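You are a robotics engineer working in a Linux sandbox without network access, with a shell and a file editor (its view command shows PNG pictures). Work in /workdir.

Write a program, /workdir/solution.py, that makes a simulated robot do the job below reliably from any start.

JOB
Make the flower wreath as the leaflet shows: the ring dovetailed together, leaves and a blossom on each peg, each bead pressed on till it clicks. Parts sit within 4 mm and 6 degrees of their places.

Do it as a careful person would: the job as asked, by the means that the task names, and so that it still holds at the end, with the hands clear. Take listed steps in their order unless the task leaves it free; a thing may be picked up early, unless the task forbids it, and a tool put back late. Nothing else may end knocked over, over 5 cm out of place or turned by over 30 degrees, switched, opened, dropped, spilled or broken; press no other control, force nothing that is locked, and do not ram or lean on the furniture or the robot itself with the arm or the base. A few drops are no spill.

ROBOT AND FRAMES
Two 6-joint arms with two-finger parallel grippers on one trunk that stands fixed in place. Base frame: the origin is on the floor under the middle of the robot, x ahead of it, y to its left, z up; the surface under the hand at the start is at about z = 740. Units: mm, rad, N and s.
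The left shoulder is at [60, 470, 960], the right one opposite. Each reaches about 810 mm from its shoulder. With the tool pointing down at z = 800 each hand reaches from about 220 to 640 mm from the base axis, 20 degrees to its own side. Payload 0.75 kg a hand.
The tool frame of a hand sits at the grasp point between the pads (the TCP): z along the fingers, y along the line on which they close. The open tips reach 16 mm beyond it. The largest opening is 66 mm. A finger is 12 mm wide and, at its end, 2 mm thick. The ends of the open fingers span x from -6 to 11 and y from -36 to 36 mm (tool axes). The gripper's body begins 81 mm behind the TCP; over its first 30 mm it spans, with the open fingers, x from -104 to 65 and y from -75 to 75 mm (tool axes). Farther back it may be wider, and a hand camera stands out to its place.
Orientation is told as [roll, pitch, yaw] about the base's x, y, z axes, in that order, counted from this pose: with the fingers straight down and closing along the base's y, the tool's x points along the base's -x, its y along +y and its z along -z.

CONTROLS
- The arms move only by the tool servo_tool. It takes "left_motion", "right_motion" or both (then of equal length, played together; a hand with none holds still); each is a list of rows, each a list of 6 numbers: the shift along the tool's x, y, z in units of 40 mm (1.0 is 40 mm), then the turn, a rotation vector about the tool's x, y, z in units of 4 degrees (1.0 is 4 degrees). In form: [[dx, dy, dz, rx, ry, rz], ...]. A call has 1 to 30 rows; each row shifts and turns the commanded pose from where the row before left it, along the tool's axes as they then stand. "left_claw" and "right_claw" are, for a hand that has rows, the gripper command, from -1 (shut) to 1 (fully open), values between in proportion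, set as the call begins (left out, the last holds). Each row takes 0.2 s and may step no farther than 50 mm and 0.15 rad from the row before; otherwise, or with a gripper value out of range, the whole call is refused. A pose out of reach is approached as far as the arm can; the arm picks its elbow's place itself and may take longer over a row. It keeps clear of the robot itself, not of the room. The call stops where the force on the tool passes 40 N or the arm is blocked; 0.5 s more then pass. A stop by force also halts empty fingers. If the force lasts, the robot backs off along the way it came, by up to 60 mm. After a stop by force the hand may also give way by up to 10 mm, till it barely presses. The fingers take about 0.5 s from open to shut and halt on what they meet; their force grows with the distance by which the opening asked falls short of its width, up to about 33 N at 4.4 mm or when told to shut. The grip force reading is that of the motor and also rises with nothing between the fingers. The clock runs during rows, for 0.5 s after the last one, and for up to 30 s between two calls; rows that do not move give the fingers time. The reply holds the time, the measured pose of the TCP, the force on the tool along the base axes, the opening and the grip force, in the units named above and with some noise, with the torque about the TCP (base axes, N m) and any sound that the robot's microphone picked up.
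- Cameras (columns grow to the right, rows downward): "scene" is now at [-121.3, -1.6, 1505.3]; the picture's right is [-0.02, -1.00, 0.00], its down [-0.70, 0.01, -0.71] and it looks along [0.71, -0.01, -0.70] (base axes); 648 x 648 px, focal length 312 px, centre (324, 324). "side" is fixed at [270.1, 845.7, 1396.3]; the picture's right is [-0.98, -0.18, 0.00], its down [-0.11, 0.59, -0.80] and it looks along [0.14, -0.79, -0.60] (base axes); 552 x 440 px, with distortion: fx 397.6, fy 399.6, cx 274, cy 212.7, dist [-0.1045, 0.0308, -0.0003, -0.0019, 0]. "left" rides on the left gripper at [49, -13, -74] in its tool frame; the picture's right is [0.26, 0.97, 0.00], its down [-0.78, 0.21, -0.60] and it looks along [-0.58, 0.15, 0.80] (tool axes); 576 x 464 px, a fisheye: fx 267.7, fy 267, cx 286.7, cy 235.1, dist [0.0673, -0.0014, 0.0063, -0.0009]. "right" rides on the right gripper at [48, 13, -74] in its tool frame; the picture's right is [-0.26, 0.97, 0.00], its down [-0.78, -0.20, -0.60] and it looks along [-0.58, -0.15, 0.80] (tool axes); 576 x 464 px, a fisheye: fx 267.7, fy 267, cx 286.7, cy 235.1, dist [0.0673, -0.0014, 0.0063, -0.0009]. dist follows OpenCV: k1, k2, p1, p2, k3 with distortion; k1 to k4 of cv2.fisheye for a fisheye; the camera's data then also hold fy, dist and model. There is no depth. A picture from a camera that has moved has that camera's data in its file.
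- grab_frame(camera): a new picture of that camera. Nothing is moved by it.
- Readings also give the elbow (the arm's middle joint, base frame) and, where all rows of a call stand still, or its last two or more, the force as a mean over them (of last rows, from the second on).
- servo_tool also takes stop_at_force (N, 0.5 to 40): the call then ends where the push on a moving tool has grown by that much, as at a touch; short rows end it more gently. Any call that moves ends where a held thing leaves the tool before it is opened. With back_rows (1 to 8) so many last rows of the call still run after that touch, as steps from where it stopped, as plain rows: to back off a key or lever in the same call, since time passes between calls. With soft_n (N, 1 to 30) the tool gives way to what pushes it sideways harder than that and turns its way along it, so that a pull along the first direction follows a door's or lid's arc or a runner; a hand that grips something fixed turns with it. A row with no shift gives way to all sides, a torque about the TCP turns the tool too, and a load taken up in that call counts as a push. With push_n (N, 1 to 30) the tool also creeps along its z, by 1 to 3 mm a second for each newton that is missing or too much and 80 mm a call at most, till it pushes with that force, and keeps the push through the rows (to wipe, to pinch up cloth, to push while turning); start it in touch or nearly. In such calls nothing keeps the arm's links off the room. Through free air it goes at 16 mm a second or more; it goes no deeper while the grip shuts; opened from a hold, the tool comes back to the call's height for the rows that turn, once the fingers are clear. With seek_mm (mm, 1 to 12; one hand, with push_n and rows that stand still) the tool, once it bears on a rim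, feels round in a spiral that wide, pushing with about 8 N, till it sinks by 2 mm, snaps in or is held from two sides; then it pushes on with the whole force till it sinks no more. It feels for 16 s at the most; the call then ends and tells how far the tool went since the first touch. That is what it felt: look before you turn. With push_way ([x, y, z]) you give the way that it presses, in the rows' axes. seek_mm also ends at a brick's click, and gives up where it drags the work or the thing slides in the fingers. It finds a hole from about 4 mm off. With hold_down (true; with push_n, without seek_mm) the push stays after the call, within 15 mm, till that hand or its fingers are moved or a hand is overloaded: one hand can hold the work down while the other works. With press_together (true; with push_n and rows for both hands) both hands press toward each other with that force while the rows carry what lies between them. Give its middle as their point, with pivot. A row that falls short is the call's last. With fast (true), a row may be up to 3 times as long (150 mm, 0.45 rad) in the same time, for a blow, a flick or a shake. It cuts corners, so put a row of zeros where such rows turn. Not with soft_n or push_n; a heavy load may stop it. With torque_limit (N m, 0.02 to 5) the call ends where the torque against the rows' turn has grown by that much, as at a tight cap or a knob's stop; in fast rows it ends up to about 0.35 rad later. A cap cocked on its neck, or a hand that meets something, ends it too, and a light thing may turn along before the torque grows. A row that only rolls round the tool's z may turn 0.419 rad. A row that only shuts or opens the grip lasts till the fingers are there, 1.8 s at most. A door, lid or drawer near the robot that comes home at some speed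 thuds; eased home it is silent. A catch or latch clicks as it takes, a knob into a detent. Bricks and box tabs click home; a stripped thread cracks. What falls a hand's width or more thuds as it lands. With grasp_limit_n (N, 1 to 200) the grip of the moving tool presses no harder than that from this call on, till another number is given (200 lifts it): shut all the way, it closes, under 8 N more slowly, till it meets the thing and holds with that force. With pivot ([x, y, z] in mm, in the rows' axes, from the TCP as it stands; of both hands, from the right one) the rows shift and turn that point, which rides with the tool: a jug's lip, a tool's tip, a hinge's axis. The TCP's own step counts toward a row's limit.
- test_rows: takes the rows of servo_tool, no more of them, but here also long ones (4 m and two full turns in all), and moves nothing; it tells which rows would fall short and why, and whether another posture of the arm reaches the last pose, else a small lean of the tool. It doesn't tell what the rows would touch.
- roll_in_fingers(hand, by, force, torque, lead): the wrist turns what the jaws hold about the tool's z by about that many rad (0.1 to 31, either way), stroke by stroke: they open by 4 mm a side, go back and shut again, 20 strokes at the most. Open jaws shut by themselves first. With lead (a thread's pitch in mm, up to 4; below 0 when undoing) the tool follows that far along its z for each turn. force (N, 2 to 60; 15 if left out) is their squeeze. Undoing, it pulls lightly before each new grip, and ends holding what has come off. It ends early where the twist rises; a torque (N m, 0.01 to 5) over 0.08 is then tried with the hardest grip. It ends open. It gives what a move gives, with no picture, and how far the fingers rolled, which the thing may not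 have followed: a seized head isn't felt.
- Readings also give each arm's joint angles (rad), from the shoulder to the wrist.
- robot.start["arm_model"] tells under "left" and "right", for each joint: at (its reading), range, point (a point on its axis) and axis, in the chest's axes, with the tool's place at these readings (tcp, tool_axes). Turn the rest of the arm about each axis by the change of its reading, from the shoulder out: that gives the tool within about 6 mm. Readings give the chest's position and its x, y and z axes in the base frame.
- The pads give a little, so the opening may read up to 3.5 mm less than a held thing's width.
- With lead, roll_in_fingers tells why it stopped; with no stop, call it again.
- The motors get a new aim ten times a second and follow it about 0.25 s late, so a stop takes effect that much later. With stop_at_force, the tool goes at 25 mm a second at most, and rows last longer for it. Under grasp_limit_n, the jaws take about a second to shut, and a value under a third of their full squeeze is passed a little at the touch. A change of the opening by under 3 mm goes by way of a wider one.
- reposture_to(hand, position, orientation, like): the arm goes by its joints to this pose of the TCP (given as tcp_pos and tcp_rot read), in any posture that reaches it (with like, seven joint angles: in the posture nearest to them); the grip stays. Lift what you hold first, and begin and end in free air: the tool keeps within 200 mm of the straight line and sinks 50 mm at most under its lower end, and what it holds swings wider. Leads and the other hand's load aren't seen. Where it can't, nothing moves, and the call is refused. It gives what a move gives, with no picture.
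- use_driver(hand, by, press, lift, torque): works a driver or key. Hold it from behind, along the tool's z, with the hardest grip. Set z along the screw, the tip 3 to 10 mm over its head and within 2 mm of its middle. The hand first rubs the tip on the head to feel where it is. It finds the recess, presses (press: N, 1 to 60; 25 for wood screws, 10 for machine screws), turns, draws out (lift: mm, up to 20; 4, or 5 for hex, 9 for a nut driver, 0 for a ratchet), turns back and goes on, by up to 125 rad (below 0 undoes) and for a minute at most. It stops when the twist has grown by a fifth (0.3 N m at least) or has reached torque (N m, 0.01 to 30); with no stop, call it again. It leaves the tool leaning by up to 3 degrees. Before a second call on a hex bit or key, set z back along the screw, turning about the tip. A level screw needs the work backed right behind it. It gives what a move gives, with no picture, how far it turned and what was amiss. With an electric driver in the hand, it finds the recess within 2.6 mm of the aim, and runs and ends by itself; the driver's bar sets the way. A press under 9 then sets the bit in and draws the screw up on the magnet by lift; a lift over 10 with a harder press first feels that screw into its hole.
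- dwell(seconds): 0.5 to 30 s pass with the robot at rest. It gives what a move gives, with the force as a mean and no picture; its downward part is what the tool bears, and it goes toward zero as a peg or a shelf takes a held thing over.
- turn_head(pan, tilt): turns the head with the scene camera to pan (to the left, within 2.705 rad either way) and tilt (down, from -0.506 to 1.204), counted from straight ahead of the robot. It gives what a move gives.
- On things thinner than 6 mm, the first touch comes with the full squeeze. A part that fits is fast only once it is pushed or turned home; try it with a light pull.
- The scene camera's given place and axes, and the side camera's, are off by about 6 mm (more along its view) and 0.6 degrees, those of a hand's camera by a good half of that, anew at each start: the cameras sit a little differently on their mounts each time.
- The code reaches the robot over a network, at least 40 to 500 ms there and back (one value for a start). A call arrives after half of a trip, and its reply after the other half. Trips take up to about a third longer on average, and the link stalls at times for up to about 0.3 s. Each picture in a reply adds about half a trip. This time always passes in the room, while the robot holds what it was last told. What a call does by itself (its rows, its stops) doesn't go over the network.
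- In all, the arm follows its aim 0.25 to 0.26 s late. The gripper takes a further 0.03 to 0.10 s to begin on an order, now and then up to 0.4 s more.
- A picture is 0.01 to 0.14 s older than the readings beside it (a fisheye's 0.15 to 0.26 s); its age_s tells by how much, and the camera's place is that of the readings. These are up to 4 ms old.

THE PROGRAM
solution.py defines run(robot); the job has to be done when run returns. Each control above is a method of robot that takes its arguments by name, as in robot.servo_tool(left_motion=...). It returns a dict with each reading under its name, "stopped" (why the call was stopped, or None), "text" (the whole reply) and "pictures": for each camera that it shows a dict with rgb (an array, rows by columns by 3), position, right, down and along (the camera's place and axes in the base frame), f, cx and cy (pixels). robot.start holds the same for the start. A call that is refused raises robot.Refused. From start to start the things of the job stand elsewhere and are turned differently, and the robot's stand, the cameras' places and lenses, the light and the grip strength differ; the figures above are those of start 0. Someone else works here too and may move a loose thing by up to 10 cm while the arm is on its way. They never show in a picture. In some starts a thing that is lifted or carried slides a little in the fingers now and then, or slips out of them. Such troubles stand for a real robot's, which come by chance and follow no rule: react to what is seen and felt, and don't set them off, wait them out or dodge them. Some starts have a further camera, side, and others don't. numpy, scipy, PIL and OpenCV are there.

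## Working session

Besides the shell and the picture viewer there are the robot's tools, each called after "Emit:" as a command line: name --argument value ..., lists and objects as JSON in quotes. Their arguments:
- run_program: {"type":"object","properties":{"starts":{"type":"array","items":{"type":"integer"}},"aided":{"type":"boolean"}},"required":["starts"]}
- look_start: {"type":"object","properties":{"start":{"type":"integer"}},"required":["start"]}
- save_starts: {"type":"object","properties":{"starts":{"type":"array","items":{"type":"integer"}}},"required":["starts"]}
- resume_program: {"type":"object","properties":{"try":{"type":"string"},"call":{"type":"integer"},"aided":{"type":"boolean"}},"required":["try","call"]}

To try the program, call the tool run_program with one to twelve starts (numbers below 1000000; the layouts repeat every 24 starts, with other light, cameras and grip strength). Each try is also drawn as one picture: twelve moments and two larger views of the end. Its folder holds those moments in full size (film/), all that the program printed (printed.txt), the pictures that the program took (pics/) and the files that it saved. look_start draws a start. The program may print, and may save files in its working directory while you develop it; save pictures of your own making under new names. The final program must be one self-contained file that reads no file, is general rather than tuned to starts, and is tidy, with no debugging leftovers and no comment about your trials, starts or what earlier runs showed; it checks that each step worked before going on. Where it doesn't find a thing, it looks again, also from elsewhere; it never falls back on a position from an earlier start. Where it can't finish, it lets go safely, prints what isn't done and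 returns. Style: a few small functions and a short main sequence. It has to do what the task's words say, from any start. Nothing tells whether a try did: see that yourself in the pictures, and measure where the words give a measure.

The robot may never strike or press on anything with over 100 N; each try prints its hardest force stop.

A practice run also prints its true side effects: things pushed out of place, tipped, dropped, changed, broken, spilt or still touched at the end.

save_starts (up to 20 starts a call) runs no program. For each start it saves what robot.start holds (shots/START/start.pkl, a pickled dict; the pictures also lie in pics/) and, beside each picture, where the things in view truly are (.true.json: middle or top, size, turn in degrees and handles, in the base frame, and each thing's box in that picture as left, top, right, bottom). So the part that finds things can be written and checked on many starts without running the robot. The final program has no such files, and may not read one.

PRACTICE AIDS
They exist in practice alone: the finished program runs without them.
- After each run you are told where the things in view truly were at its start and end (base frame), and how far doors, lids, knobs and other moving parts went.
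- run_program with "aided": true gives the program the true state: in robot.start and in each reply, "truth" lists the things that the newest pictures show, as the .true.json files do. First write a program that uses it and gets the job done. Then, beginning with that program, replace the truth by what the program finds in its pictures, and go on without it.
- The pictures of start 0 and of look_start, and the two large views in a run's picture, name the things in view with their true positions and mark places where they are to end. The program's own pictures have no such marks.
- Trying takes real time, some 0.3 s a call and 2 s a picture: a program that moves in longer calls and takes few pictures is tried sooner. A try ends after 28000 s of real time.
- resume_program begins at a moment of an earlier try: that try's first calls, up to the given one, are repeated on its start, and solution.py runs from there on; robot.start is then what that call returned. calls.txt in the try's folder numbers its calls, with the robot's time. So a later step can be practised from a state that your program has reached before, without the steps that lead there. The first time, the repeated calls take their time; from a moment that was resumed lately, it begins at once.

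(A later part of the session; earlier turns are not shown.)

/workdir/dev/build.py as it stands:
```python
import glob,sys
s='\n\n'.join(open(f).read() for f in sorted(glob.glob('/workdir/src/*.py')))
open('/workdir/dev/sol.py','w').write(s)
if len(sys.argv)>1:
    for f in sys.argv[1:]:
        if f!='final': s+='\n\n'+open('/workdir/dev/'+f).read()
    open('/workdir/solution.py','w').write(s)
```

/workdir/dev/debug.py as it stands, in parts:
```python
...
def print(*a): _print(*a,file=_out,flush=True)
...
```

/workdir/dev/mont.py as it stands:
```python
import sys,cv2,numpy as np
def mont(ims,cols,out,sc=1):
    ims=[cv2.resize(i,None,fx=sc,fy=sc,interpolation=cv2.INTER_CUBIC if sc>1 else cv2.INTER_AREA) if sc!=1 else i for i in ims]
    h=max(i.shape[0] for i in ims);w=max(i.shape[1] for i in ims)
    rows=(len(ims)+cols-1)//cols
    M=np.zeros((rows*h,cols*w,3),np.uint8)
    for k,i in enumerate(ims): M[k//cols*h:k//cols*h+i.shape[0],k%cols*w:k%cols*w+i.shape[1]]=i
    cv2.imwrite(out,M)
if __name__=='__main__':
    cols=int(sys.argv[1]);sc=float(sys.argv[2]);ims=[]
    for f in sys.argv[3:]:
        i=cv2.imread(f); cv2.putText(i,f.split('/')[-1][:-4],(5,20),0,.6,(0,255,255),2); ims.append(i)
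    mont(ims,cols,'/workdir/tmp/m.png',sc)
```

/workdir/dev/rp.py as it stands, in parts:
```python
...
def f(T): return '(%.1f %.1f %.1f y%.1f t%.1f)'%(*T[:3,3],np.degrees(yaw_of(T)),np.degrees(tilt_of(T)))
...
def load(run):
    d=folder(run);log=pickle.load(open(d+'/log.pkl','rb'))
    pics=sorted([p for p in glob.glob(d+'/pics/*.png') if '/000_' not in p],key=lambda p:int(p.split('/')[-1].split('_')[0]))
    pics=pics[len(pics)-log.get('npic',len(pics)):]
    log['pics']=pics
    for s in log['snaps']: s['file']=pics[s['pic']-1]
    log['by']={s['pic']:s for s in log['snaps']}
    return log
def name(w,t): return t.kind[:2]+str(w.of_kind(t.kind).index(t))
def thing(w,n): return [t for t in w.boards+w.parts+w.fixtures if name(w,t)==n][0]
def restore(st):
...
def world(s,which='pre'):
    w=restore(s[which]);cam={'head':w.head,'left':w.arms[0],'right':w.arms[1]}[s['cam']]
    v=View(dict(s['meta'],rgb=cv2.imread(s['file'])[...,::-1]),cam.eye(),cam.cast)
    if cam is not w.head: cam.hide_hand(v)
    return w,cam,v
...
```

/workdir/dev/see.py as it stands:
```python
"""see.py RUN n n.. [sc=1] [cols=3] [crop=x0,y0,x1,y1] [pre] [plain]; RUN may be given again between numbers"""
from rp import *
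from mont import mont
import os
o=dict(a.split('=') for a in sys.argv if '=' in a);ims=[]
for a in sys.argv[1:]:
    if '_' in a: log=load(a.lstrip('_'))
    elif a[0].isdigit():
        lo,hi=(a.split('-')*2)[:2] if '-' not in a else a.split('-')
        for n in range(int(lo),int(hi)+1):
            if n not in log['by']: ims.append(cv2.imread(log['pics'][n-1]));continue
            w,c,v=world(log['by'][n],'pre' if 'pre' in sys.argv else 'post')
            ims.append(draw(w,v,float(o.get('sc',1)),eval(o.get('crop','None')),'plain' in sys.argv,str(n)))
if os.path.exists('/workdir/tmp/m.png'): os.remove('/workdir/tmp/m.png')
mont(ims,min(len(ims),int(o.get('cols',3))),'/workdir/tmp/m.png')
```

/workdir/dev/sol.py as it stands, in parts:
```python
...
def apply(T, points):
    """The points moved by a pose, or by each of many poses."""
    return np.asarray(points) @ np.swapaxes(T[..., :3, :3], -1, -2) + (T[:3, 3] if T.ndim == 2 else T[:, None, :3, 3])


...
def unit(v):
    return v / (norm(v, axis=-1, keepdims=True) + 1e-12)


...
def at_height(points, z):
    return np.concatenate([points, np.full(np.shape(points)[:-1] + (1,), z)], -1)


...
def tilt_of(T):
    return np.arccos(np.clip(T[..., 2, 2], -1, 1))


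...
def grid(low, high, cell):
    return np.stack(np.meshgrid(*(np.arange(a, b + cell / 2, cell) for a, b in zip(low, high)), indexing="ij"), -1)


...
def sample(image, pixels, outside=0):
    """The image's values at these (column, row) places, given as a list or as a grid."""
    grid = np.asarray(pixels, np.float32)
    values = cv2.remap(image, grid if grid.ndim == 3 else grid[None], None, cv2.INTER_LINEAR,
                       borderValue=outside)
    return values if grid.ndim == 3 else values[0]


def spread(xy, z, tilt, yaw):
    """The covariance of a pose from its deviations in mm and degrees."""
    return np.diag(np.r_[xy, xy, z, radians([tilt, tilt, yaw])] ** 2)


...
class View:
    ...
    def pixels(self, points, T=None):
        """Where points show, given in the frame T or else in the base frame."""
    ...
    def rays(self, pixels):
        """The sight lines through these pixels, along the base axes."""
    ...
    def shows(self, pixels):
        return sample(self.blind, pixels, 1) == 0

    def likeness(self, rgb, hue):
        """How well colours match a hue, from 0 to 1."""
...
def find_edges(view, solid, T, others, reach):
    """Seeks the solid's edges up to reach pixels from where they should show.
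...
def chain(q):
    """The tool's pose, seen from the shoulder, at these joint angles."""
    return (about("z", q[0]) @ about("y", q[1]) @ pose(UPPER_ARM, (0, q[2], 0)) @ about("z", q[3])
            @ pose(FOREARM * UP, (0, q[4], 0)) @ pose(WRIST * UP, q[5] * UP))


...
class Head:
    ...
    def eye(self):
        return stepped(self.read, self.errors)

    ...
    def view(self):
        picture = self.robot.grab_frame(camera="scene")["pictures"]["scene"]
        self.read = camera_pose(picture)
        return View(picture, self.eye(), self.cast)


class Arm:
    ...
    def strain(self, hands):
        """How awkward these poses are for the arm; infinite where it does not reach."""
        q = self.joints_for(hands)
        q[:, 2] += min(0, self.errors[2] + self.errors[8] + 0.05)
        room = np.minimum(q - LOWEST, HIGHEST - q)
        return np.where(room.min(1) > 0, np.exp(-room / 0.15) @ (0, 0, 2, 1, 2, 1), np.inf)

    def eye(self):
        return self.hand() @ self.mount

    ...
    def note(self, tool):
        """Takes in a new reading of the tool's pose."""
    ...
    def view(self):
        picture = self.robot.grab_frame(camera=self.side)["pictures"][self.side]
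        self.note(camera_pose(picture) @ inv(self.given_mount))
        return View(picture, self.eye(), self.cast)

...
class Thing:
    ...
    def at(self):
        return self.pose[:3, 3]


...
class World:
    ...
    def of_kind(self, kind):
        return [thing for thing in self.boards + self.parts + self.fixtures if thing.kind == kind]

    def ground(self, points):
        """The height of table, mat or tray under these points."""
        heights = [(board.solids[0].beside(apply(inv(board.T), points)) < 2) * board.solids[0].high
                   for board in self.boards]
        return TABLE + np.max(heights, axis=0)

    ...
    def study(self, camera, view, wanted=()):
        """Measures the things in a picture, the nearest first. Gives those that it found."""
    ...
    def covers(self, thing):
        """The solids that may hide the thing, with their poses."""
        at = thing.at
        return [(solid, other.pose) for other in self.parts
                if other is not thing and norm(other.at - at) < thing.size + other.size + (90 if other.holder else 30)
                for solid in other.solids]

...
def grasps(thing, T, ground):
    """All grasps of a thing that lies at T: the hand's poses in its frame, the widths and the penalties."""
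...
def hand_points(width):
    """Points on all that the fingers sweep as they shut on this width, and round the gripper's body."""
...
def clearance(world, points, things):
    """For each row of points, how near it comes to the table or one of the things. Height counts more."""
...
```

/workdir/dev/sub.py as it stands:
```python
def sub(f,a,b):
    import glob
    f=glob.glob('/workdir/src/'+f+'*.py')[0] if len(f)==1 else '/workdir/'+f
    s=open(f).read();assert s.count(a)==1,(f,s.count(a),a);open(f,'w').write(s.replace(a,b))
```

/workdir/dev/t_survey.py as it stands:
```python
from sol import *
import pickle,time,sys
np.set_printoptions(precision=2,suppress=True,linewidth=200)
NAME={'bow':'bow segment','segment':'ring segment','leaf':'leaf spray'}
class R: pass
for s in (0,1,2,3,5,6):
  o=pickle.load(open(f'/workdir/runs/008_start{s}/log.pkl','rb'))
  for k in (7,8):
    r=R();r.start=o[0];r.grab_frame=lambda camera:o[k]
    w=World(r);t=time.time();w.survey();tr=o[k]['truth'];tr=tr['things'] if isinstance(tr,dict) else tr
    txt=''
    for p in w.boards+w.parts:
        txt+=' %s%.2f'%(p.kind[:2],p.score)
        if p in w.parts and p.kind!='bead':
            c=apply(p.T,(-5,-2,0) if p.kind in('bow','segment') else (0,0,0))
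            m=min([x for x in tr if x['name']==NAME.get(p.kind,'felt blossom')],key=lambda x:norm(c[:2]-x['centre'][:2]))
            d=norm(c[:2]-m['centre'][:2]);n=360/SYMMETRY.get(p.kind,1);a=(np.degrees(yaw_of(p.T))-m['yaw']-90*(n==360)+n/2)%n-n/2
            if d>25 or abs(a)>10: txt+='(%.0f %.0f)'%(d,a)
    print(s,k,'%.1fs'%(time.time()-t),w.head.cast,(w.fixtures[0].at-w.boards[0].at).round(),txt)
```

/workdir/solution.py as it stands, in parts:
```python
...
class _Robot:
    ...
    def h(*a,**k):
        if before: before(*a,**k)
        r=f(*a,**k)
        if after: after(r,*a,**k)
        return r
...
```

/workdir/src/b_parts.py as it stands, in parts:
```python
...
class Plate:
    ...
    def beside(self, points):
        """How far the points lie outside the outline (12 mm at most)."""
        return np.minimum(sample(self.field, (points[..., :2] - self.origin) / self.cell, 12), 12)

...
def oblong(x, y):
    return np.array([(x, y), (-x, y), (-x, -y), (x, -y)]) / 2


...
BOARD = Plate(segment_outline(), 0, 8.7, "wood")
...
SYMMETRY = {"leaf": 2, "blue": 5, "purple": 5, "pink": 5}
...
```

```bash
cd /workdir && cat > dev/a.py <<'E'
from rp import *
for r in ('13_3',):
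    w,c,v=world(load(r)['by'][13],'post');t=thing(w,'bo0');print(f(t.T))
    hands,widths,pen=grasps(t,t.T,743)
    arm=w.arms[1];k=np.argmin(arm.strain(t.T@hands)+pen);print(t.T@hands[k])
    P=apply((t.T@hands)[k:k+1],hand_points(42))
    for o in w.boards+w.fixtures+w.parts: print(name(w,o),f(o.T),clearance(w,P,[o]))
E
python3 dev/a.py
```

```text
(462.7 -42.9 743.0 y86.9 t0.4)
[[  0.95  -0.26   0.18 482.29]
 [ -0.25  -0.97  -0.06 -45.97]
 [  0.19   0.01  -0.98 746.48]
 [  0.     0.     0.     1.  ]]
ma0 (492.7 14.5 744.7 y0.1 t0.3) [-7.]
tr0 (473.6 -325.6 735.7 y0.4 t0.1) [12.]
tr1 (492.8 311.7 737.8 y0.3 t0.3) [16.07]
le0 (798.9 -36.4 869.9 y-2.5 t60.0) [16.07]
bo0 (462.7 -42.9 743.0 y86.9 t0.4) [-0.47]
se0 (416.1 282.8 750.0 y90.1 t1.0) [16.07]
se1 (440.8 173.8 750.3 y-52.7 t0.5) [16.07]
se2 (578.1 19.2 743.1 y-2.6 t0.1) [12.]
se3 (636.4 481.0 746.3 y97.4 t13.8) [16.07]
se4 (603.1 179.7 749.8 y68.1 t0.3) [16.07]
le0 (353.7 -233.2 759.8 y90.4 t0.0) [16.07]
le1 (433.3 -233.2 759.6 y90.6 t0.0) [16.07]
le2 (407.2 364.1 760.4 y-0.0 t0.1) [16.07]
le3 (512.0 -232.6 759.5 y90.3 t0.0) [16.07]
le4 (590.8 -232.1 759.8 y90.3 t0.0) [16.07]
bl0 (371.9 -347.3 760.3 y43.6 t0.0) [16.07]
bl1 (523.1 -423.9 760.3 y23.5 t0.1) [16.07]
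pu0 (425.5 -424.9 760.2 y20.4 t0.1) [16.07]
pu1 (576.4 -345.3 760.3 y46.3 t0.2) [16.07]
pi0 (473.3 -346.4 760.5 y69.5 t0.1) [16.07]
be0 (336.8 491.0 746.6 y4.6 t4.1) [16.07]
be1 (457.9 497.4 751.6 y13.7 t6.7) [16.07]
be2 (679.1 274.1 748.4 y-11.8 t1.8) [16.07]
be3 (392.0 470.2 754.1 y-13.5 t8.6) [16.07]
be4 (477.8 431.5 762.3 y1.1 t27.3) [16.07]
```

```bash
cd /workdir && cat > dev/e1.py <<'E'
from sub import sub
sub('e','''noise = spread(0.15, 0.25, 0.4, 0.15)''','''noise = spread(1.5, 3, 0.7, 0.4) if thing in self.boards else spread(0.15, 0.25, 0.4, 0.15)''')
E
python3 dev/e1.py; python3 dev/build.py; cat >> dev/rp.py <<'E'
def refilter(log,first,last):
    """runs the filter anew over snaps first..last (no handling in between)"""
    w=restore(log['by'][first]['pre'])
    for n in range(first,last+1):
        if n not in log['by']: continue
        s=log['by'][n];w0,c0,v=world(s);c=([w.head]+w.arms)[([w0.head]+w0.arms).index(c0)]
        c.mount,c.opening,c.cast=c0.mount,c0.opening,c0.cast;c.note(c.shoulder@chain(c0.q));v.T=c.eye()
        seen=w.study(c,v,[thing(w,a) for a in s['wanted']])
        yield n,w,c,v,seen
E
cat > dev/a.py <<'E'
from rp import *
from mont import mont
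ims=[]
for r in ('13_0','13_1','13_3'):
    E=collections.defaultdict(list)
    for n,w,c,v,seen in refilter(load(r),2,13):
        v.T=c.eye()
        for b in w.boards:
            if b in seen:
                p,nn,found,tr,_=find_edges(v,b.solids[0],b.T,w.covers(b),8)
                d=v.rays(found);z=740+b.solids[0].high;P=apply(inv(b.T),v.T[:3,3]+d*((z-v.T[2,3])/d[:,2:]))
                ok=(tr>0)&(d[:,2]<-.6);h=b.solids[0].outline[0]
                for ax in (0,1):
                    for sg in(-1,1):
                        m=ok&(abs(p[:,ax]*sg-h[ax])<.01)
                        if m.sum()>15: E[name(w,b),'xy'[ax],sg].append(np.median(P[m,ax])*sg)
    print(r,[f(b.T) for b in w.boards]);print([f(b.T) for b in w.of_kind('bead')])
    for k in sorted(E): print(k,np.array(E[k]).round(1),end=' ')
    print()
E
python3 dev/a.py
```

```text
13_0 ['(490.8 -97.9 740.2 y0.2 t0.1)', '(503.6 -399.0 739.8 y-0.3 t0.1)', '(491.5 204.4 739.9 y-0.1 t0.0)']
['(440.3 14.3 752.1 y3.9 t3.1)', '(358.4 10.0 751.8 y6.4 t10.2)', '(590.3 395.1 742.5 y-8.7 t9.8)', '(702.9 268.1 750.7 y4.1 t12.2)', '(636.9 403.6 755.8 y0.8 t1.6)']
('ma0', 'x', -1) [167.8 167.9 167.8] ('ma0', 'x', 1) [166.6 167.9 168.4 167.9] ('ma0', 'y', -1) [130.  129.  128.9 129.5] ('ma0', 'y', 1) [137.  139.5 132.2] ('tr0', 'x', -1) [164.5] ('tr0', 'x', 1) [159.  159.4 161.8 163.5 163.7] ('tr0', 'y', -1) [142.5 143.1 143.8] ('tr0', 'y', 1) [144.4 143.9 145.7] ('tr1', 'x', -1) [168.8 167.5] ('tr1', 'x', 1) [162.3 163.6 164.7 165. ] ('tr1', 'y', -1) [147.4 144.6 144.6] ('tr1', 'y', 1) [145.7 146.  146.4] 
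13_1 ['(479.6 53.0 740.1 y-0.2 t0.1)', '(467.0 -260.2 739.8 y-3.0 t0.1)', '(479.9 353.8 739.9 y-0.3 t0.0)']
['(301.8 295.1 748.6 y-0.4 t16.4)', '(410.8 358.9 759.7 y-0.2 t12.1)', '(552.8 167.8 750.1 y-11.4 t17.5)', '(694.6 198.5 749.3 y-2.3 t10.5)', '(627.9 546.7 747.7 y3.5 t6.2)']
('ma0', 'x', -1) [169.4 169.5] ('ma0', 'x', 1) [166.7 167.7 167.8 166.7 167.2] ('ma0', 'y', -1) [133.6 130.  130.2 130.2 130.8] ('ma0', 'y', 1) [138.2 131.7] ('tr0', 'x', -1) [164.5] ('tr0', 'x', 1) [159.8 159.1 161.  162.6 163.3] ('tr0', 'y', -1) [143.1 144.  144. ] ('tr0', 'y', 1) [143.  143.4 145.5 149.4] ('tr1', 'x', -1) [168.3 167.4] ('tr1', 'x', 1) [159.8 160.7 163.1 166.4 164.8] ('tr1', 'y', -1) [143.2 144.1 146.3] ('tr1', 'y', 1) [146.5 146.2 147. ] 
13_3 ['(496.7 3.6 740.1 y-1.0 t0.1)', '(469.6 -326.4 739.8 y-0.9 t0.1)', '(501.8 304.0 739.8 y-0.9 t0.0)']
['(348.6 486.9 744.6 y3.6 t4.9)', '(468.8 491.2 751.4 y-5.2 t10.6)', '(686.3 265.7 747.9 y-0.2 t2.0)', '(402.5 465.3 753.5 y-12.9 t11.4)', '(487.5 425.4 762.0 y-6.0 t28.0)']
('ma0', 'x', -1) [168.5 169.1] ('ma0', 'x', 1) [166.4 167.9 167.6 166.7 166.7] ('ma0', 'y', -1) [129.7 128.6 129.  129.2 130.6] ('ma0', 'y', 1) [137.6 131.9] ('tr0', 'x', -1) [164.4 164.7] ('tr0', 'x', 1) [159.3 159.4 161.9 163.2 164. ] ('tr0', 'y', -1) [142.2 143.3 143.7] ('tr0', 'y', 1) [144.3 143.9 146.1] ('tr1', 'x', -1) [168.3 168.8] ('tr1', 'x', 1) [162.6 162.7 160.9 164.  164. ] ('tr1', 'y', -1) [149.8 141.8 145.4] ('tr1', 'y', 1) [146.9 146.9 147.5] 
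```

```bash
cd /workdir && cat > dev/a.py <<'E'
from rp import *
from mont import mont
ims=[]
for r in ('13_1',):
    G=at_height(grid((280,-440),(760,620),.62),745);best=np.zeros(G.shape[:2]);im=np.zeros(G.shape[:2]+(3,))
    for n,w,c,v,seen in refilter(load(r),2,13):
        v.T=c.eye();G[...,2]=w.ground(G)
        px=v.pixels(G);q=v.shows(px)*unit(v.T[:3,3]-G)[...,2]/norm(v.T[:3,3]-G,axis=-1)
        im[q>best]=sample(v.rgb,px)[q>best];best=np.maximum(best,q)
    im=np.uint8(im[...,::-1]).copy()
    for b in w.boards:
        for p in apply(b.T,at_height(b.solids[0].rim,0)): cv2.circle(im,tuple(np.int32((p[:2]-(280,-440))/.62)[::-1]),0,(0,0,255))
cv2.imwrite('tmp/m.png',im[::-1,::-1])
E
rm tmp/m.png; python3 dev/a.py
```

```text
(no output)
```

View /workdir/tmp/m.png

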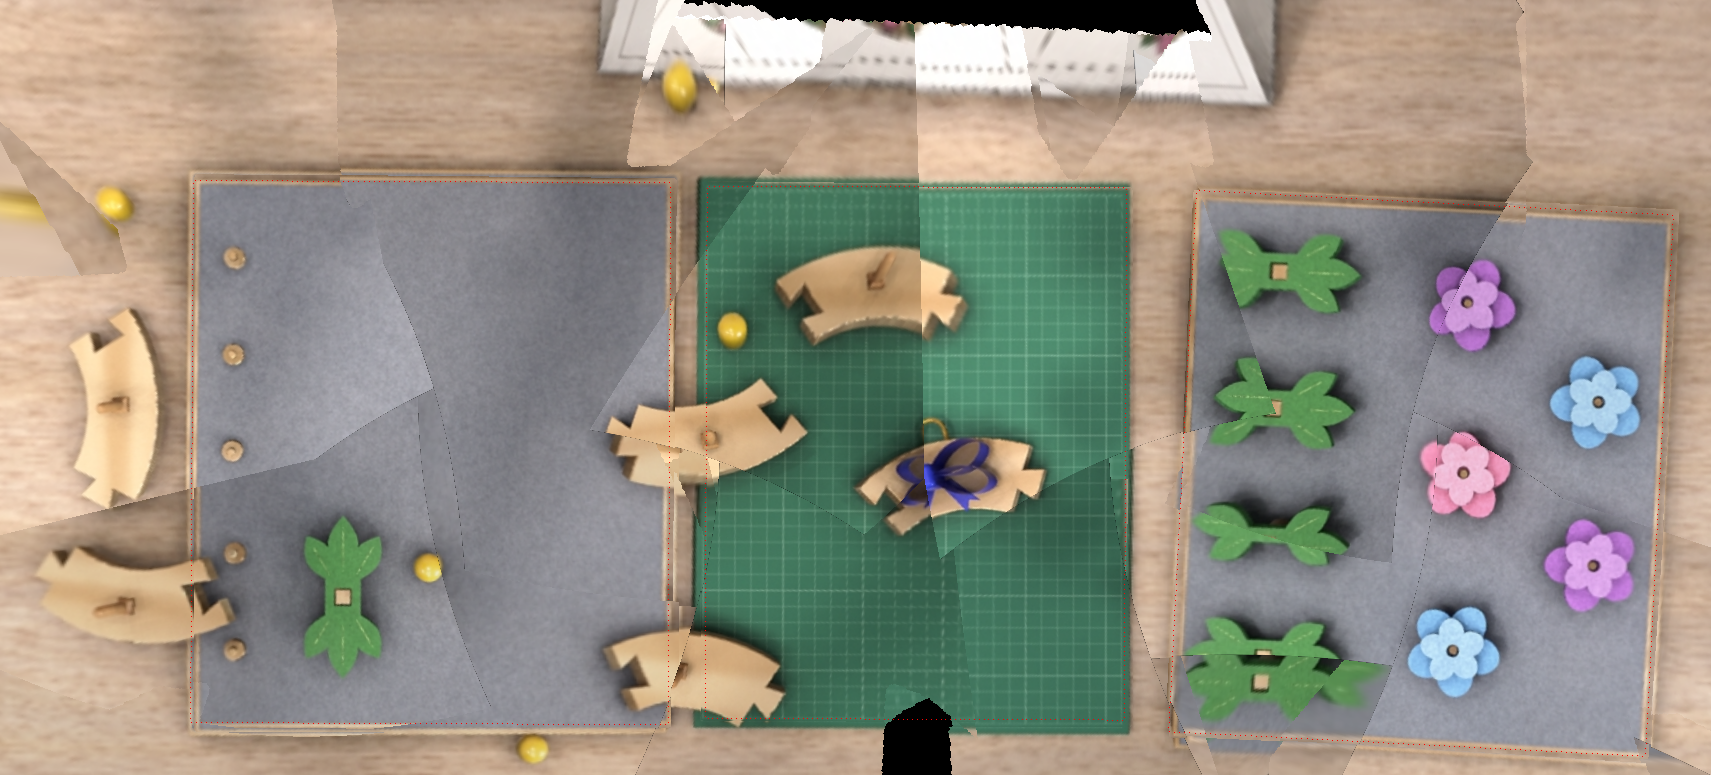

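```bash
cd /workdir && cat > dev/e1.py <<'E'
from sub import sub
sub('b','oblong(330, 260)','oblong(340, 270)')
sub('b','oblong(336, 296)','oblong(332, 292)')
E
python3 dev/e1.py; python3 dev/build.py; cat > dev/a.py <<'E'
from rp import *
for r in ('13_0','13_1','13_3'):
    for n,w,c,v,seen in refilter(load(r),2,13): pass
    tr=thing(w,'tr1');print(r,[f(b.T) for b in w.boards])
    for t in w.of_kind('segment'):
        if tilt_of(t.T)>.03:
            P=apply(tr.T,at_height(tr.solids[1].rim,10));L=apply(inv(t.T),P);m=BOARD.beside(L)<0
            if m.any(): print(f(t.T),'rim top <= %.1f'%(P[m,2]-L[m,2]/t.T[2,2]).min(),'lowest %.1f'%apply(t.T,at_height(BOARD.rim,0))[:,2].min())
    for t in w.parts:
        if t.kind in SYMMETRY: b=thing(w,'tr1' if t.at[1]>100 else 'tr0');print(name(w,t),apply(inv(b.T),t.at).round(),end=' ')
    print()
E
python3 dev/a.py;python3 dev/see.py 13_1 9 10 22 23 cols=2 sc=1.4
```

```text
13_0 ['(489.8 -94.6 739.9 y0.0 t0.0)', '(502.9 -398.5 739.9 y-0.2 t0.1)', '(489.7 204.5 740.0 y-0.0 t0.0)']
le0 [-119.   89.   20.] le1 [-86.  56.  20.] le2 [-40.  88.  20.] le3 [39. 89. 20.] le4 [118.  89.  20.] bl0 [-102.  -25.   20.] bl1 [  49. -102.   20.] pu0 [ -49. -102.   20.] pu1 [103. -24.  20.] pi0 [ -0. -25.  21.] 
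13_1 ['(477.8 55.3 739.9 y-0.1 t0.0)', '(467.0 -260.6 739.9 y-2.7 t0.1)', '(477.9 352.1 740.0 y-0.1 t0.1)']
(482.7 180.7 748.2 y-168.0 t4.9) rim top <= 749.9 lowest 743.2
(349.3 194.6 748.4 y-5.1 t4.5) rim top <= 748.8 lowest 743.5
(387.5 531.0 745.5 y174.8 t6.6) rim top <= 748.7 lowest 738.7
le0 [-119.   88.   20.] le1 [-40.  88.  20.] le2 [-86.  56.  20.] le3 [39. 88. 20.] le4 [118.  88.  20.] bl0 [-103.  -25.   20.] bl1 [  48. -103.   20.] pu0 [ -49. -103.   20.] pu1 [102. -25.  20.] pi0 [ -0. -25.  20.] 
13_3 ['(489.8 2.9 739.9 y-0.7 t0.0)', '(465.6 -329.6 739.9 y-0.4 t0.1)', '(491.9 301.0 739.9 y-0.5 t0.0)']
(636.7 471.1 744.6 y97.2 t13.9) rim top <= 749.7 lowest 739.4
le0 [-119.   89.   20.] le1 [-40.  88.  20.] le2 [-87.  55.  20.] le3 [39. 89. 20.] le4 [118.  89.  20.] bl0 [-102.  -24.   20.] bl1 [  49. -102.   20.] pu0 [ -49. -102.   20.] pu1 [102. -24.  20.] pi0 [ -0. -24.  21.] 
```

View /workdir/tmp/m.png

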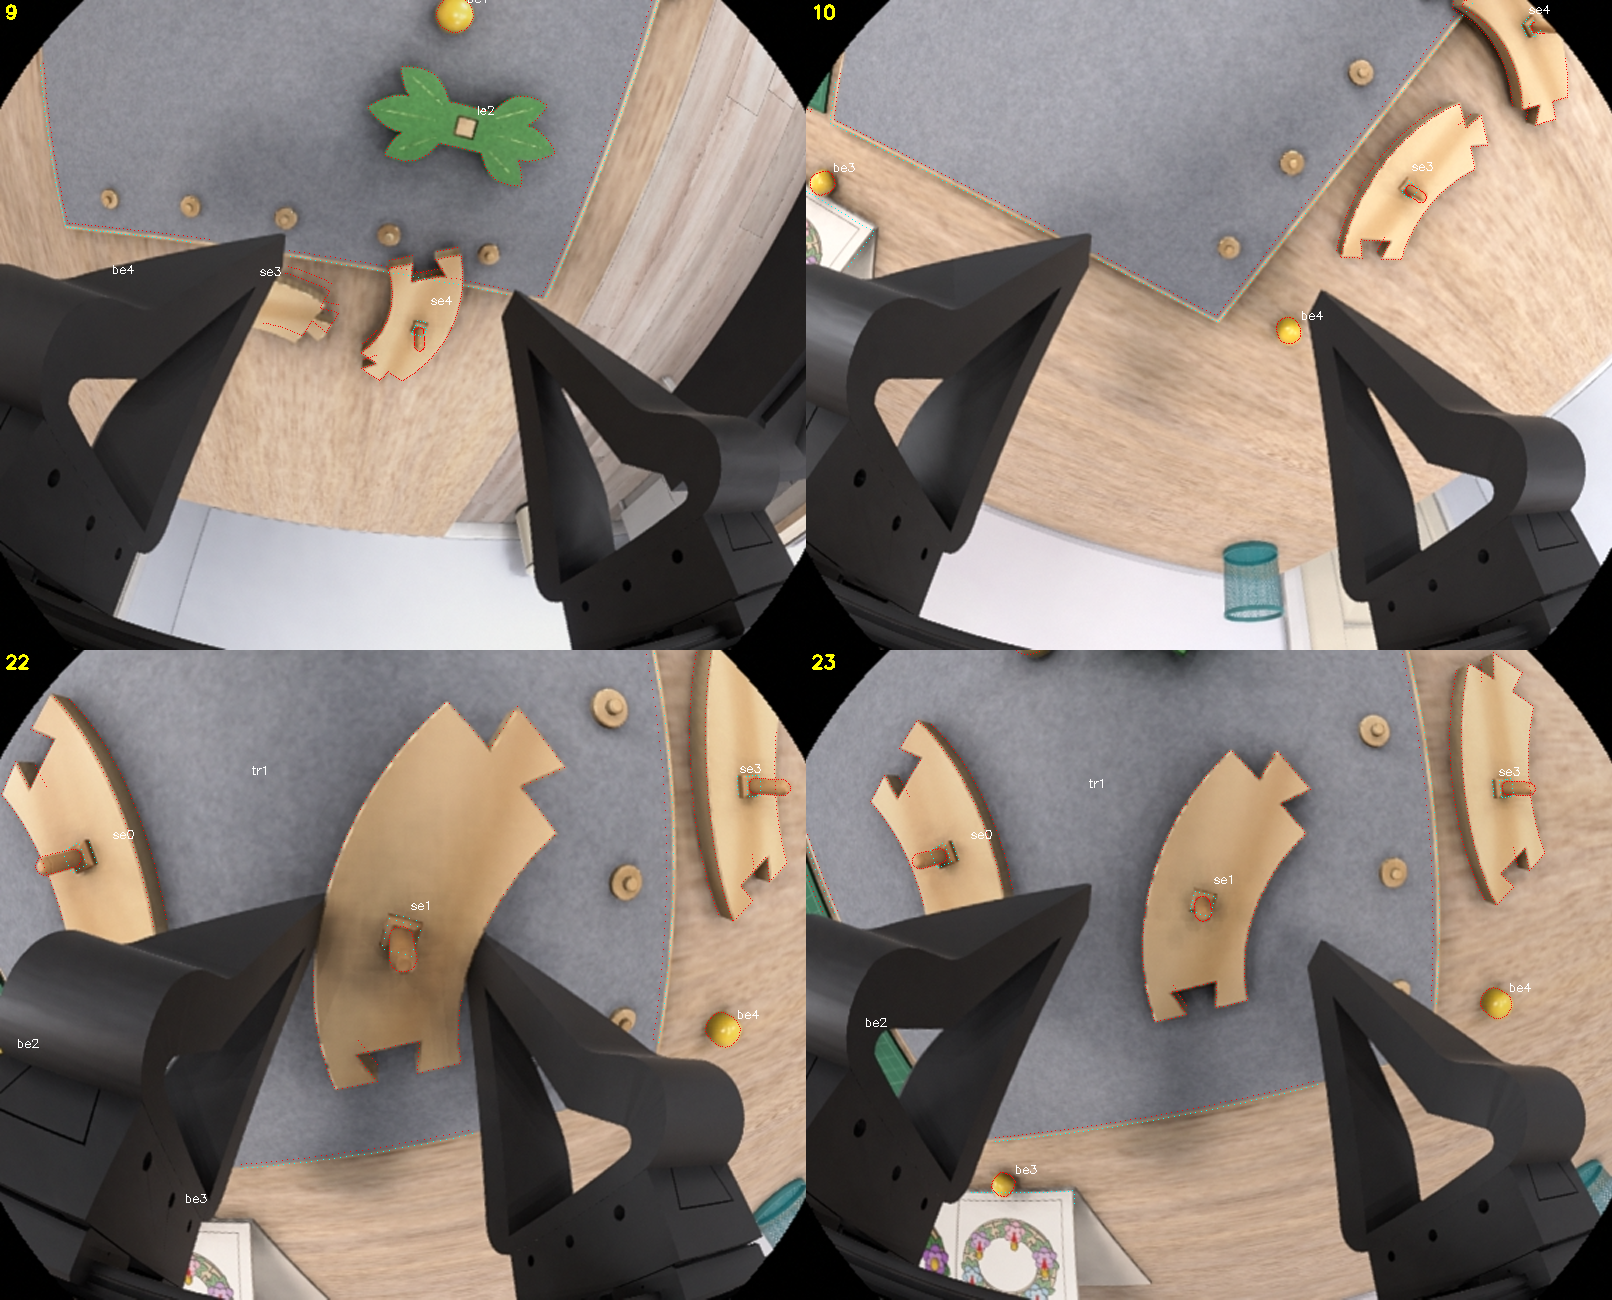

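```bash
cd /workdir && cat > dev/e1.py <<'E'
from sub import sub
sub('c','''match = np.float32(np.where(shown, match + 0.8 * ribbon * (kind == "bow"), 0.3))''','''match = np.float32(np.where(shown, np.maximum(match, 0.5 * ribbon * (kind == "bow")), 0.3))''')
sub('c','''ribbon = np.float32(view.likeness(rgb, "navy") > 0.3) * shown''','''ribbon = cv2.dilate(np.float32(view.likeness(rgb, "navy") > 0.3) * shown, np.ones((5, 5)))''')
sub('b','oblong(332, 292)','oblong(334, 294)')
E
python3 dev/e1.py; python3 dev/build.py debug.py; python3 dev/t_survey.py | grep -o "bo0[^s]*"|tr '\n' ' '
```

```text
bo0.36  bo0.39  bo0.30  bo0.33  bo0.21(19 -180)  bo0.23(14 -180)  bo0.25  bo0.31  bo0.22(26 4)  bo0.22(27 4)  bo0.22  bo0.33(27 1)  
```

Emit:
run_program --starts '[0,1,3]' --aided true

```text
start 0: the program ran to its end; ended at 98 s after 47 calls; force stops 0; side effects: none; picture: runs/014_start0/film.png
truly, at the start (base frame, mm): bow segment middle [606.0, -138.0, 756.0], turned -94.0 degrees; ring segment middle [329.0, -119.0, 758.0], turned -81.0 degrees; leaf spray middle [618.0, -307.0, 762.0], turned -90.0 degrees; felt blossom middle [549.0, -501.0, 763.0], turned -67.0 degrees; ring segment middle [393.0, 422.0, 755.0], turned 101.0 degrees; leaf spray middle [538.0, -307.0, 762.0], turned -90.0 degrees; felt blossom middle [604.0, -421.0, 763.0], turned -44.0 degrees; ring segment middle [537.0, 281.0, 765.0], turned -167.0 degrees; leaf spray middle [458.0, -306.0, 762.0], turned -90.0 degrees; felt blossom middle [498.0, -420.0, 763.0], turned -21.0 degrees; ring segment middle [477.0, -112.0, 758.0], turned -59.0 degrees; leaf spray middle [378.0, -306.0, 762.0], turned -90.0 degrees; felt blossom middle [447.0, -500.0, 763.0], turned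 2.0 degrees; ring segment middle [392.0, 114.0, 765.0], turned 50.0 degrees; leaf spray middle [400.0, 266.0, 762.0], turned 0.0 degrees; felt blossom middle [392.0, -420.0, 763.0], turned 25.0 degrees
truly, at the end (base frame, mm): bow segment middle [606.0, -138.0, 756.0], turned -94.0 degrees; ring segment middle [329.0, -119.0, 758.0], turned -81.0 degrees; leaf spray middle [618.0, -307.0, 762.0], turned -90.0 degrees; felt blossom middle [549.0, -501.0, 763.0], turned -67.0 degrees; ring segment middle [393.0, 422.0, 755.0], turned 101.0 degrees; leaf spray middle [538.0, -307.0, 762.0], turned -90.0 degrees; felt blossom middle [604.0, -421.0, 763.0], turned -44.0 degrees; ring segment middle [537.0, 281.0, 765.0], turned -167.0 degrees; leaf spray middle [458.0, -306.0, 762.0], turned -90.0 degrees; felt blossom middle [498.0, -420.0, 763.0], turned -21.0 degrees; ring segment middle [477.0, -112.0, 758.0], turned -59.0 degrees; leaf spray middle [378.0, -306.0, 762.0], turned -90.0 degrees; felt blossom middle [447.0, -500.0, 763.0], turned 2.0 degrees; ring segment middle [392.0, 114.0, 765.0], turned 50.0 degrees; leaf spray middle [400.0, 266.0, 762.0], turned 0.0 degrees; felt blossom middle [392.0, -420.0, 763.0], turned 25.0 degrees

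start 1: the program ran to its end; ended at 131 s after 70 calls; force stops 0; side effects: none; picture: runs/014_start1/film.png
truly, at the start (base frame, mm): bow segment middle [478.0, 39.0, 756.0], turned -76.0 degrees; ring segment middle [494.0, 188.0, 763.0], turned 102.0 degrees; leaf spray middle [598.0, -174.0, 762.0], turned -92.0 degrees; felt blossom middle [522.0, -365.0, 763.0], turned -69.0 degrees; ring segment middle [511.0, 553.0, 755.0], turned -177.0 degrees; leaf spray middle [518.0, -171.0, 762.0], turned -92.0 degrees; felt blossom middle [580.0, -287.0, 763.0], turned -46.0 degrees; ring segment middle [400.0, 543.0, 762.0], turned 85.0 degrees; leaf spray middle [439.0, -167.0, 762.0], turned -92.0 degrees; felt blossom middle [474.0, -282.0, 763.0], turned -23.0 degrees; ring segment middle [581.0, 86.0, 758.0], turned -86.0 degrees; leaf spray middle [359.0, -164.0, 762.0], turned -92.0 degrees; felt blossom middle [420.0, -360.0, 763.0], turned 0.0 degrees; ring segment middle [351.0, 197.0, 764.0], turned -96.0 degrees; leaf spray middle [400.0, 416.0, 762.0], turned 0.0 degrees; felt blossom middle [368.0, -278.0, 763.0], turned 23.0 degrees
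truly, at the end (base frame, mm): bow segment middle [478.0, 39.0, 756.0], turned -76.0 degrees; ring segment middle [494.0, 188.0, 763.0], turned 102.0 degrees; leaf spray middle [598.0, -174.0, 762.0], turned -92.0 degrees; felt blossom middle [522.0, -365.0, 763.0], turned -69.0 degrees; ring segment middle [511.0, 553.0, 755.0], turned -177.0 degrees; leaf spray middle [518.0, -171.0, 762.0], turned -92.0 degrees; felt blossom middle [580.0, -287.0, 763.0], turned -46.0 degrees; ring segment middle [400.0, 543.0, 762.0], turned 85.0 degrees; leaf spray middle [439.0, -167.0, 762.0], turned -92.0 degrees; felt blossom middle [474.0, -282.0, 763.0], turned -23.0 degrees; ring segment middle [496.0, 335.0, 765.0], turned -150.0 degrees; leaf spray middle [359.0, -164.0, 762.0], turned -92.0 degrees; felt blossom middle [420.0, -360.0, 763.0], turned 0.0 degrees; ring segment middle [351.0, 197.0, 764.0], turned -96.0 degrees; leaf spray middle [400.0, 416.0, 762.0], turned 0.0 degrees; felt blossom middle [368.0, -278.0, 763.0], turned 23.0 degrees

start 3: the program ran to its end; ended at 420 s after 286 calls; force stops 1, the hardest at 40 N; side effects: wreath leaves4 is still touched; picture: runs/014_start3/film.png
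truly, at the start (base frame, mm): bow segment middle [457.0, -40.0, 756.0], turned -3.0 degrees; ring segment middle [565.0, 16.0, 758.0], turned -93.0 degrees; leaf spray middle [583.0, -235.0, 762.0], turned -90.0 degrees; felt blossom middle [517.0, -430.0, 763.0], turned -67.0 degrees; ring segment middle [595.0, 174.0, 765.0], turned -22.0 degrees; leaf spray middle [503.0, -235.0, 762.0], turned -90.0 degrees; felt blossom middle [571.0, -349.0, 763.0], turned -44.0 degrees; ring segment middle [634.0, 480.0, 761.0], turned 7.0 degrees; leaf spray middle [424.0, -236.0, 762.0], turned -90.0 degrees; felt blossom middle [465.0, -349.0, 763.0], turned -21.0 degrees; ring segment middle [427.0, 176.0, 765.0], turned -143.0 degrees; leaf spray middle [344.0, -237.0, 762.0], turned -90.0 degrees; felt blossom middle [415.0, -429.0, 763.0], turned 2.0 degrees; ring segment middle [409.0, 278.0, 765.0], turned 0.0 degrees; leaf spray middle [400.0, 366.0, 762.0], turned 0.0 degrees; felt blossom middle [358.0, -350.0, 763.0], turned 25.0 degrees
truly, at the end (base frame, mm): bow segment middle [471.0, -100.0, 756.0], turned -166.0 degrees; ring segment middle [514.0, -10.0, 763.0], turned -104.0 degrees; leaf spray middle [583.0, -235.0, 762.0], turned -89.0 degrees; felt blossom middle [516.0, -430.0, 763.0], turned -66.0 degrees; ring segment middle [367.0, 267.0, 765.0], turned 120.0 degrees; leaf spray middle [503.0, -235.0, 762.0], turned -89.0 degrees; felt blossom middle [570.0, -348.0, 763.0], turned -44.0 degrees; ring segment middle [561.0, 360.0, 765.0], turned 59.0 degrees; leaf spray middle [423.0, -236.0, 762.0], turned -90.0 degrees; felt blossom middle [465.0, -349.0, 763.0], turned -21.0 degrees; ring segment middle [427.0, 176.0, 765.0], turned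 -143.0 degrees; leaf spray middle [343.0, -242.0, 764.0], turned -119.0 degrees; felt blossom middle [415.0, -429.0, 763.0], turned 2.0 degrees; ring segment middle [458.0, 282.0, 765.0], turned -30.0 degrees; leaf spray middle [400.0, 366.0, 762.0], turned 0.0 degrees; felt blossom middle [358.0, -350.0, 763.0], turned 25.0 degrees
```

```bash
cd /workdir && tail -n 22 runs/014_start0/log.txt | cut -c1-200; tail -n 12 runs/014_start1/log.txt | cut -c1-200; grep -v "look#\|line_up True\|sink" runs/014_start3/log.txt | cut -c1-200 | head -70
```

```text
  78 PICK call 33 se2 left cost 1.9 w42 (483.9 -111.9 742.8 y31.3 t0.4) lean 30 at [-6.9 35.6  4.2] to (512.0 180.0 750.0 y-30.0 t0.0)
  87  look#14 l be1 bo0 le0 le2 le3 ma0 se0 se2 tr0 0.2s
  89  look#15 l ma0 se2 0.1s
  97  line_up True n 7 off 1.11 -1.3
  98  sink n 1 off 1.56 6.4
Traceback (most recent call last):
  File "solution.py", line 1303, in run
    try: _run(_Robot(robot))
         ~~~~^^^^^^^^^^^^^^^
  File "solution.py", line 1235, in run
    lay_down(world, move_aside(world, other, [place @ round_ring(j * pi / 3) @ SEATS[other.kind] for j in range(6) if j not in ring]))
    ~~~~~~~~^^^^^^^^^^^^^^^^^^^^^^^^^^^^^^^^^^^^^^^^^^^^^^^^^^^^^^^^^^^^^^^^^^^^^^^^^^^^^^^^^^^^^^^^^^^^^^^^^^^^^^^^^^^^^^^^^^^^^^^^^^
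  File "solution.py", line 1169, in lay_down
    pick(world, move)
    ~~~~^^^^^^^^^^^^^
  File "solution.py", line 1279, in h
    r=f(*a,**k)
  File "solution.py", line 1135, in pick
    raise Trouble(f"the fingers do not get round the {thing.kind}")
<run_path>.Trouble: the fingers do not get round the segment

  98 END calls 47 pics 15 cpu 5
    lay_down(world, move_aside(world, other, [place @ round_ring(j * pi / 3) @ SEATS[other.kind] for j in range(6) if j not in ring]))
    ~~~~~~~~^^^^^^^^^^^^^^^^^^^^^^^^^^^^^^^^^^^^^^^^^^^^^^^^^^^^^^^^^^^^^^^^^^^^^^^^^^^^^^^^^^^^^^^^^^^^^^^^^^^^^^^^^^^^^^^^^^^^^^^^^^
  File "solution.py", line 1169, in lay_down
    pick(world, move)
    ~~~~^^^^^^^^^^^^^
  File "solution.py", line 1279, in h
    r=f(*a,**k)
  File "solution.py", line 1135, in pick
    raise Trouble(f"the fingers do not get round the {thing.kind}")
<run_path>.Trouble: the fingers do not get round the segment

 131 END calls 70 pics 20 cpu 7
   9 survey bo00.30 mat (492.0 20.0 740.0 y0.0 t0.0)
  14 fingers True [0.6 -4.0 -0.8|-0.1 -0.0 -0.1]
  51 fingers True [1.4 0.0 -0.8|-0.0 0.1 -0.4]
  74 ring (478.8 -74.6 743.0 y-70.0 t0.0) 3 errors [array([ 0.8, -0.3, -0.9, -3.9, -1.7,  8. ]), array([-1.2,  0.1, -0.6,  1.4,  1.2,  6.1])]
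  74 PICK call 34 bo0 right cost 0.9 w42 (454.2 -31.7 743.6 y86.1 t0.4) lean -0 at [ -2.1 -19.8   3. ] to (478.8 -74.6 743.0 y-70.0 t0.0)
 101  grip 0.0 -> 41.3
 118  grip 52.4 -> 52.9
 121 PICK call 61 se2 left cost 1.8 w42 (571.0 28.6 743.3 y-3.4 t0.1) lean 30 at [-6.9 35.6  4.2] to (539.0 -1.4 743.0 y-10.0 t0.0)
 152  grip 0.0 -> 40.8
      peck [-2.8  0.3  8.8 -0.8 -0.5  0.8] [array([-2.1,  0.1,  9.4])]
      peck [-1.9 -0.2 10.7 -0.8 -0.5  0.6] [array([-1.4, -0.4, 11.3])]
      peck [-3.5 -0.6  9.8 -5.3 -1.  -0.2] [array([-3.7, -0.3, 14.4])]
 203  line_up False n 9 off 3.28 1.8
      peck [-5.6  1.9  8.8 -1.1 -0.7  0.8] [array([-4.9,  1.7,  9.6])]
 218  line_up False n 9 off 6.02 0.2
      peck [-6.5  3.6  7.8 -1.7 -1.1  1.1] [array([-5.5,  3.3,  9.1])]
 234  line_up False n 9 off 8.06 2.1
      peck [-9.   3.7  9.  -1.1 -0.9  1. ] [array([-8.1,  3.4,  9.8])]
 250  line_up False n 9 off 8.92 3.7
      peck [-9.7  4.4 11.2 -2.3 -1.   0.8] [array([-9. ,  4.2, 13. ])]
 267  line_up False n 9 off 15.30 4.0
      peck [-17.    7.2  10.5  -3.4  -1.3   1.6] [array([-15.5,   6.8,  13.3])]
 281  grip 51.7 -> 51.8
 284 PICK call 195 se0 left cost 0.0 w42 (413.9 295.4 750.7 y89.4 t0.7) lean 10 at [0.  0.  3.5] to (464.0 300.0 750.0 y60.0 t0.0)
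 299  grip 0.0 -> 41.9
 311  grip 52.9 -> 52.9
 314 PICK call 216 se3 left cost 0.4 w42 (637.3 489.0 746.0 y96.9 t14.0) lean 1 at [0. 0. 3.] to (560.0 372.0 750.0 y150.0 t0.0)
 329  grip 0.0 -> 41.7
 341  grip 52.8 -> 51.5
 344 PICK call 237 se4 left cost 0.7 w42 (599.0 189.1 750.5 y67.0 t0.2) lean 11 at [-1.7 18.1  3.5] to (368.0 276.0 750.0 y-150.0 t0.0)
 363  grip 0.0 -> 41.7
 384  grip 52.5 -> 52.0
 387 PICK call 264 le0 right cost 0.2 w20 (342.4 -221.3 759.9 y89.5 t0.1) lean 11 at [-0.8  0.   1. ] to (344.0 -228.0 750.0 y60.0 t0.0)
 408  grip 0.0 -> 19.3
 420 STOPPED stopped in row 1 (right hand): the force on the tool passed its limit at 40 N (the readings are from after the stop); the commanded pose is now the measured one
 420 TEXT stops so far: 1, the hardest at 40 N
 420 TEXT stopped in row 1 (right hand): the force on the tool passed its limit at 40 N (the readings are from after the stop); the commanded pose is now the me
n
    lay_down(world, move_aside(world, other, [place @ round_ring(j * pi / 3) @ SEATS[other.kind] for j in range(6) if j not in ring]))
    ~~~~~~~~^^^^^^^^^^^^^^^^^^^^^^^^^^^^^^^^^^^^^^^^^^^^^^^^^^^^^^^^^^^^^^^^^^^^^^^^^^^^^^^^^^^^^^^^^^^^^^^^^^^^^^^^^^^^^^^^^^^^^^^^^^
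  File "solution.py", line 1171, in lay_down
    line_up(arm, raised(move.goal, 3) @ inv(thing.T), 2.5)
    ~~~~~~~^^^^^^^^^^^^^^^^^^^^^^^^^^^^^^^^^^^^^^^^^^^^^^^
  File "solution.py", line 1279, in h
    r=f(*a,**k)
  File "solution.py", line 1104, in line_up
    arm.glide(raised(hand, 0.45 * above - 0.6 if above > -0.8 else 4), pace=6, rest=0)
    ~~~~~~~~~^^^^^^^^^^^^^^^^^^^^^^^^^^^^^^^^^^^^^^^^^^^^^^^^^^^^^^^^^^^^^^^^^^^^^^^^^
  File "solution.py", line 644, in glide
    return self.follow([self.joints_for(stepped(start, step * share)) for share in shares], **options)
           ~~~~~~~~~~~^^^^^^^^^^^^^^^^^^^^^^^^^^^^^^^^^^^^^^^^^^^^^^^^^^^^^^^^^^^^^^^^^^^^^^^^^^^^^^^^
  File "solution.py", line 1279, in h
    r=f(*a,**k)
  File "solution.py", line 637, in follow
    return self.send(rows[1:] + rows[-1:] * rest, opening)
           ~~~~~~~~~^^^^^^^^^^^^^^^^^^^^^^^^^^^^^^^^^^^^^^
  File "solution.py", line 623, in send
    raise Trouble(f"the {self.side} arm stopped: {reply['stopped'] or 'out of reach'}")
<run_path>.Trouble: the right arm stopped: stopped in row 1 (right hand): the force on the tool passed its limit at 40 N (the readings are from after the stop); the commanded pose is now the measured 

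 420 END calls 286 pics 58 cpu 12
```

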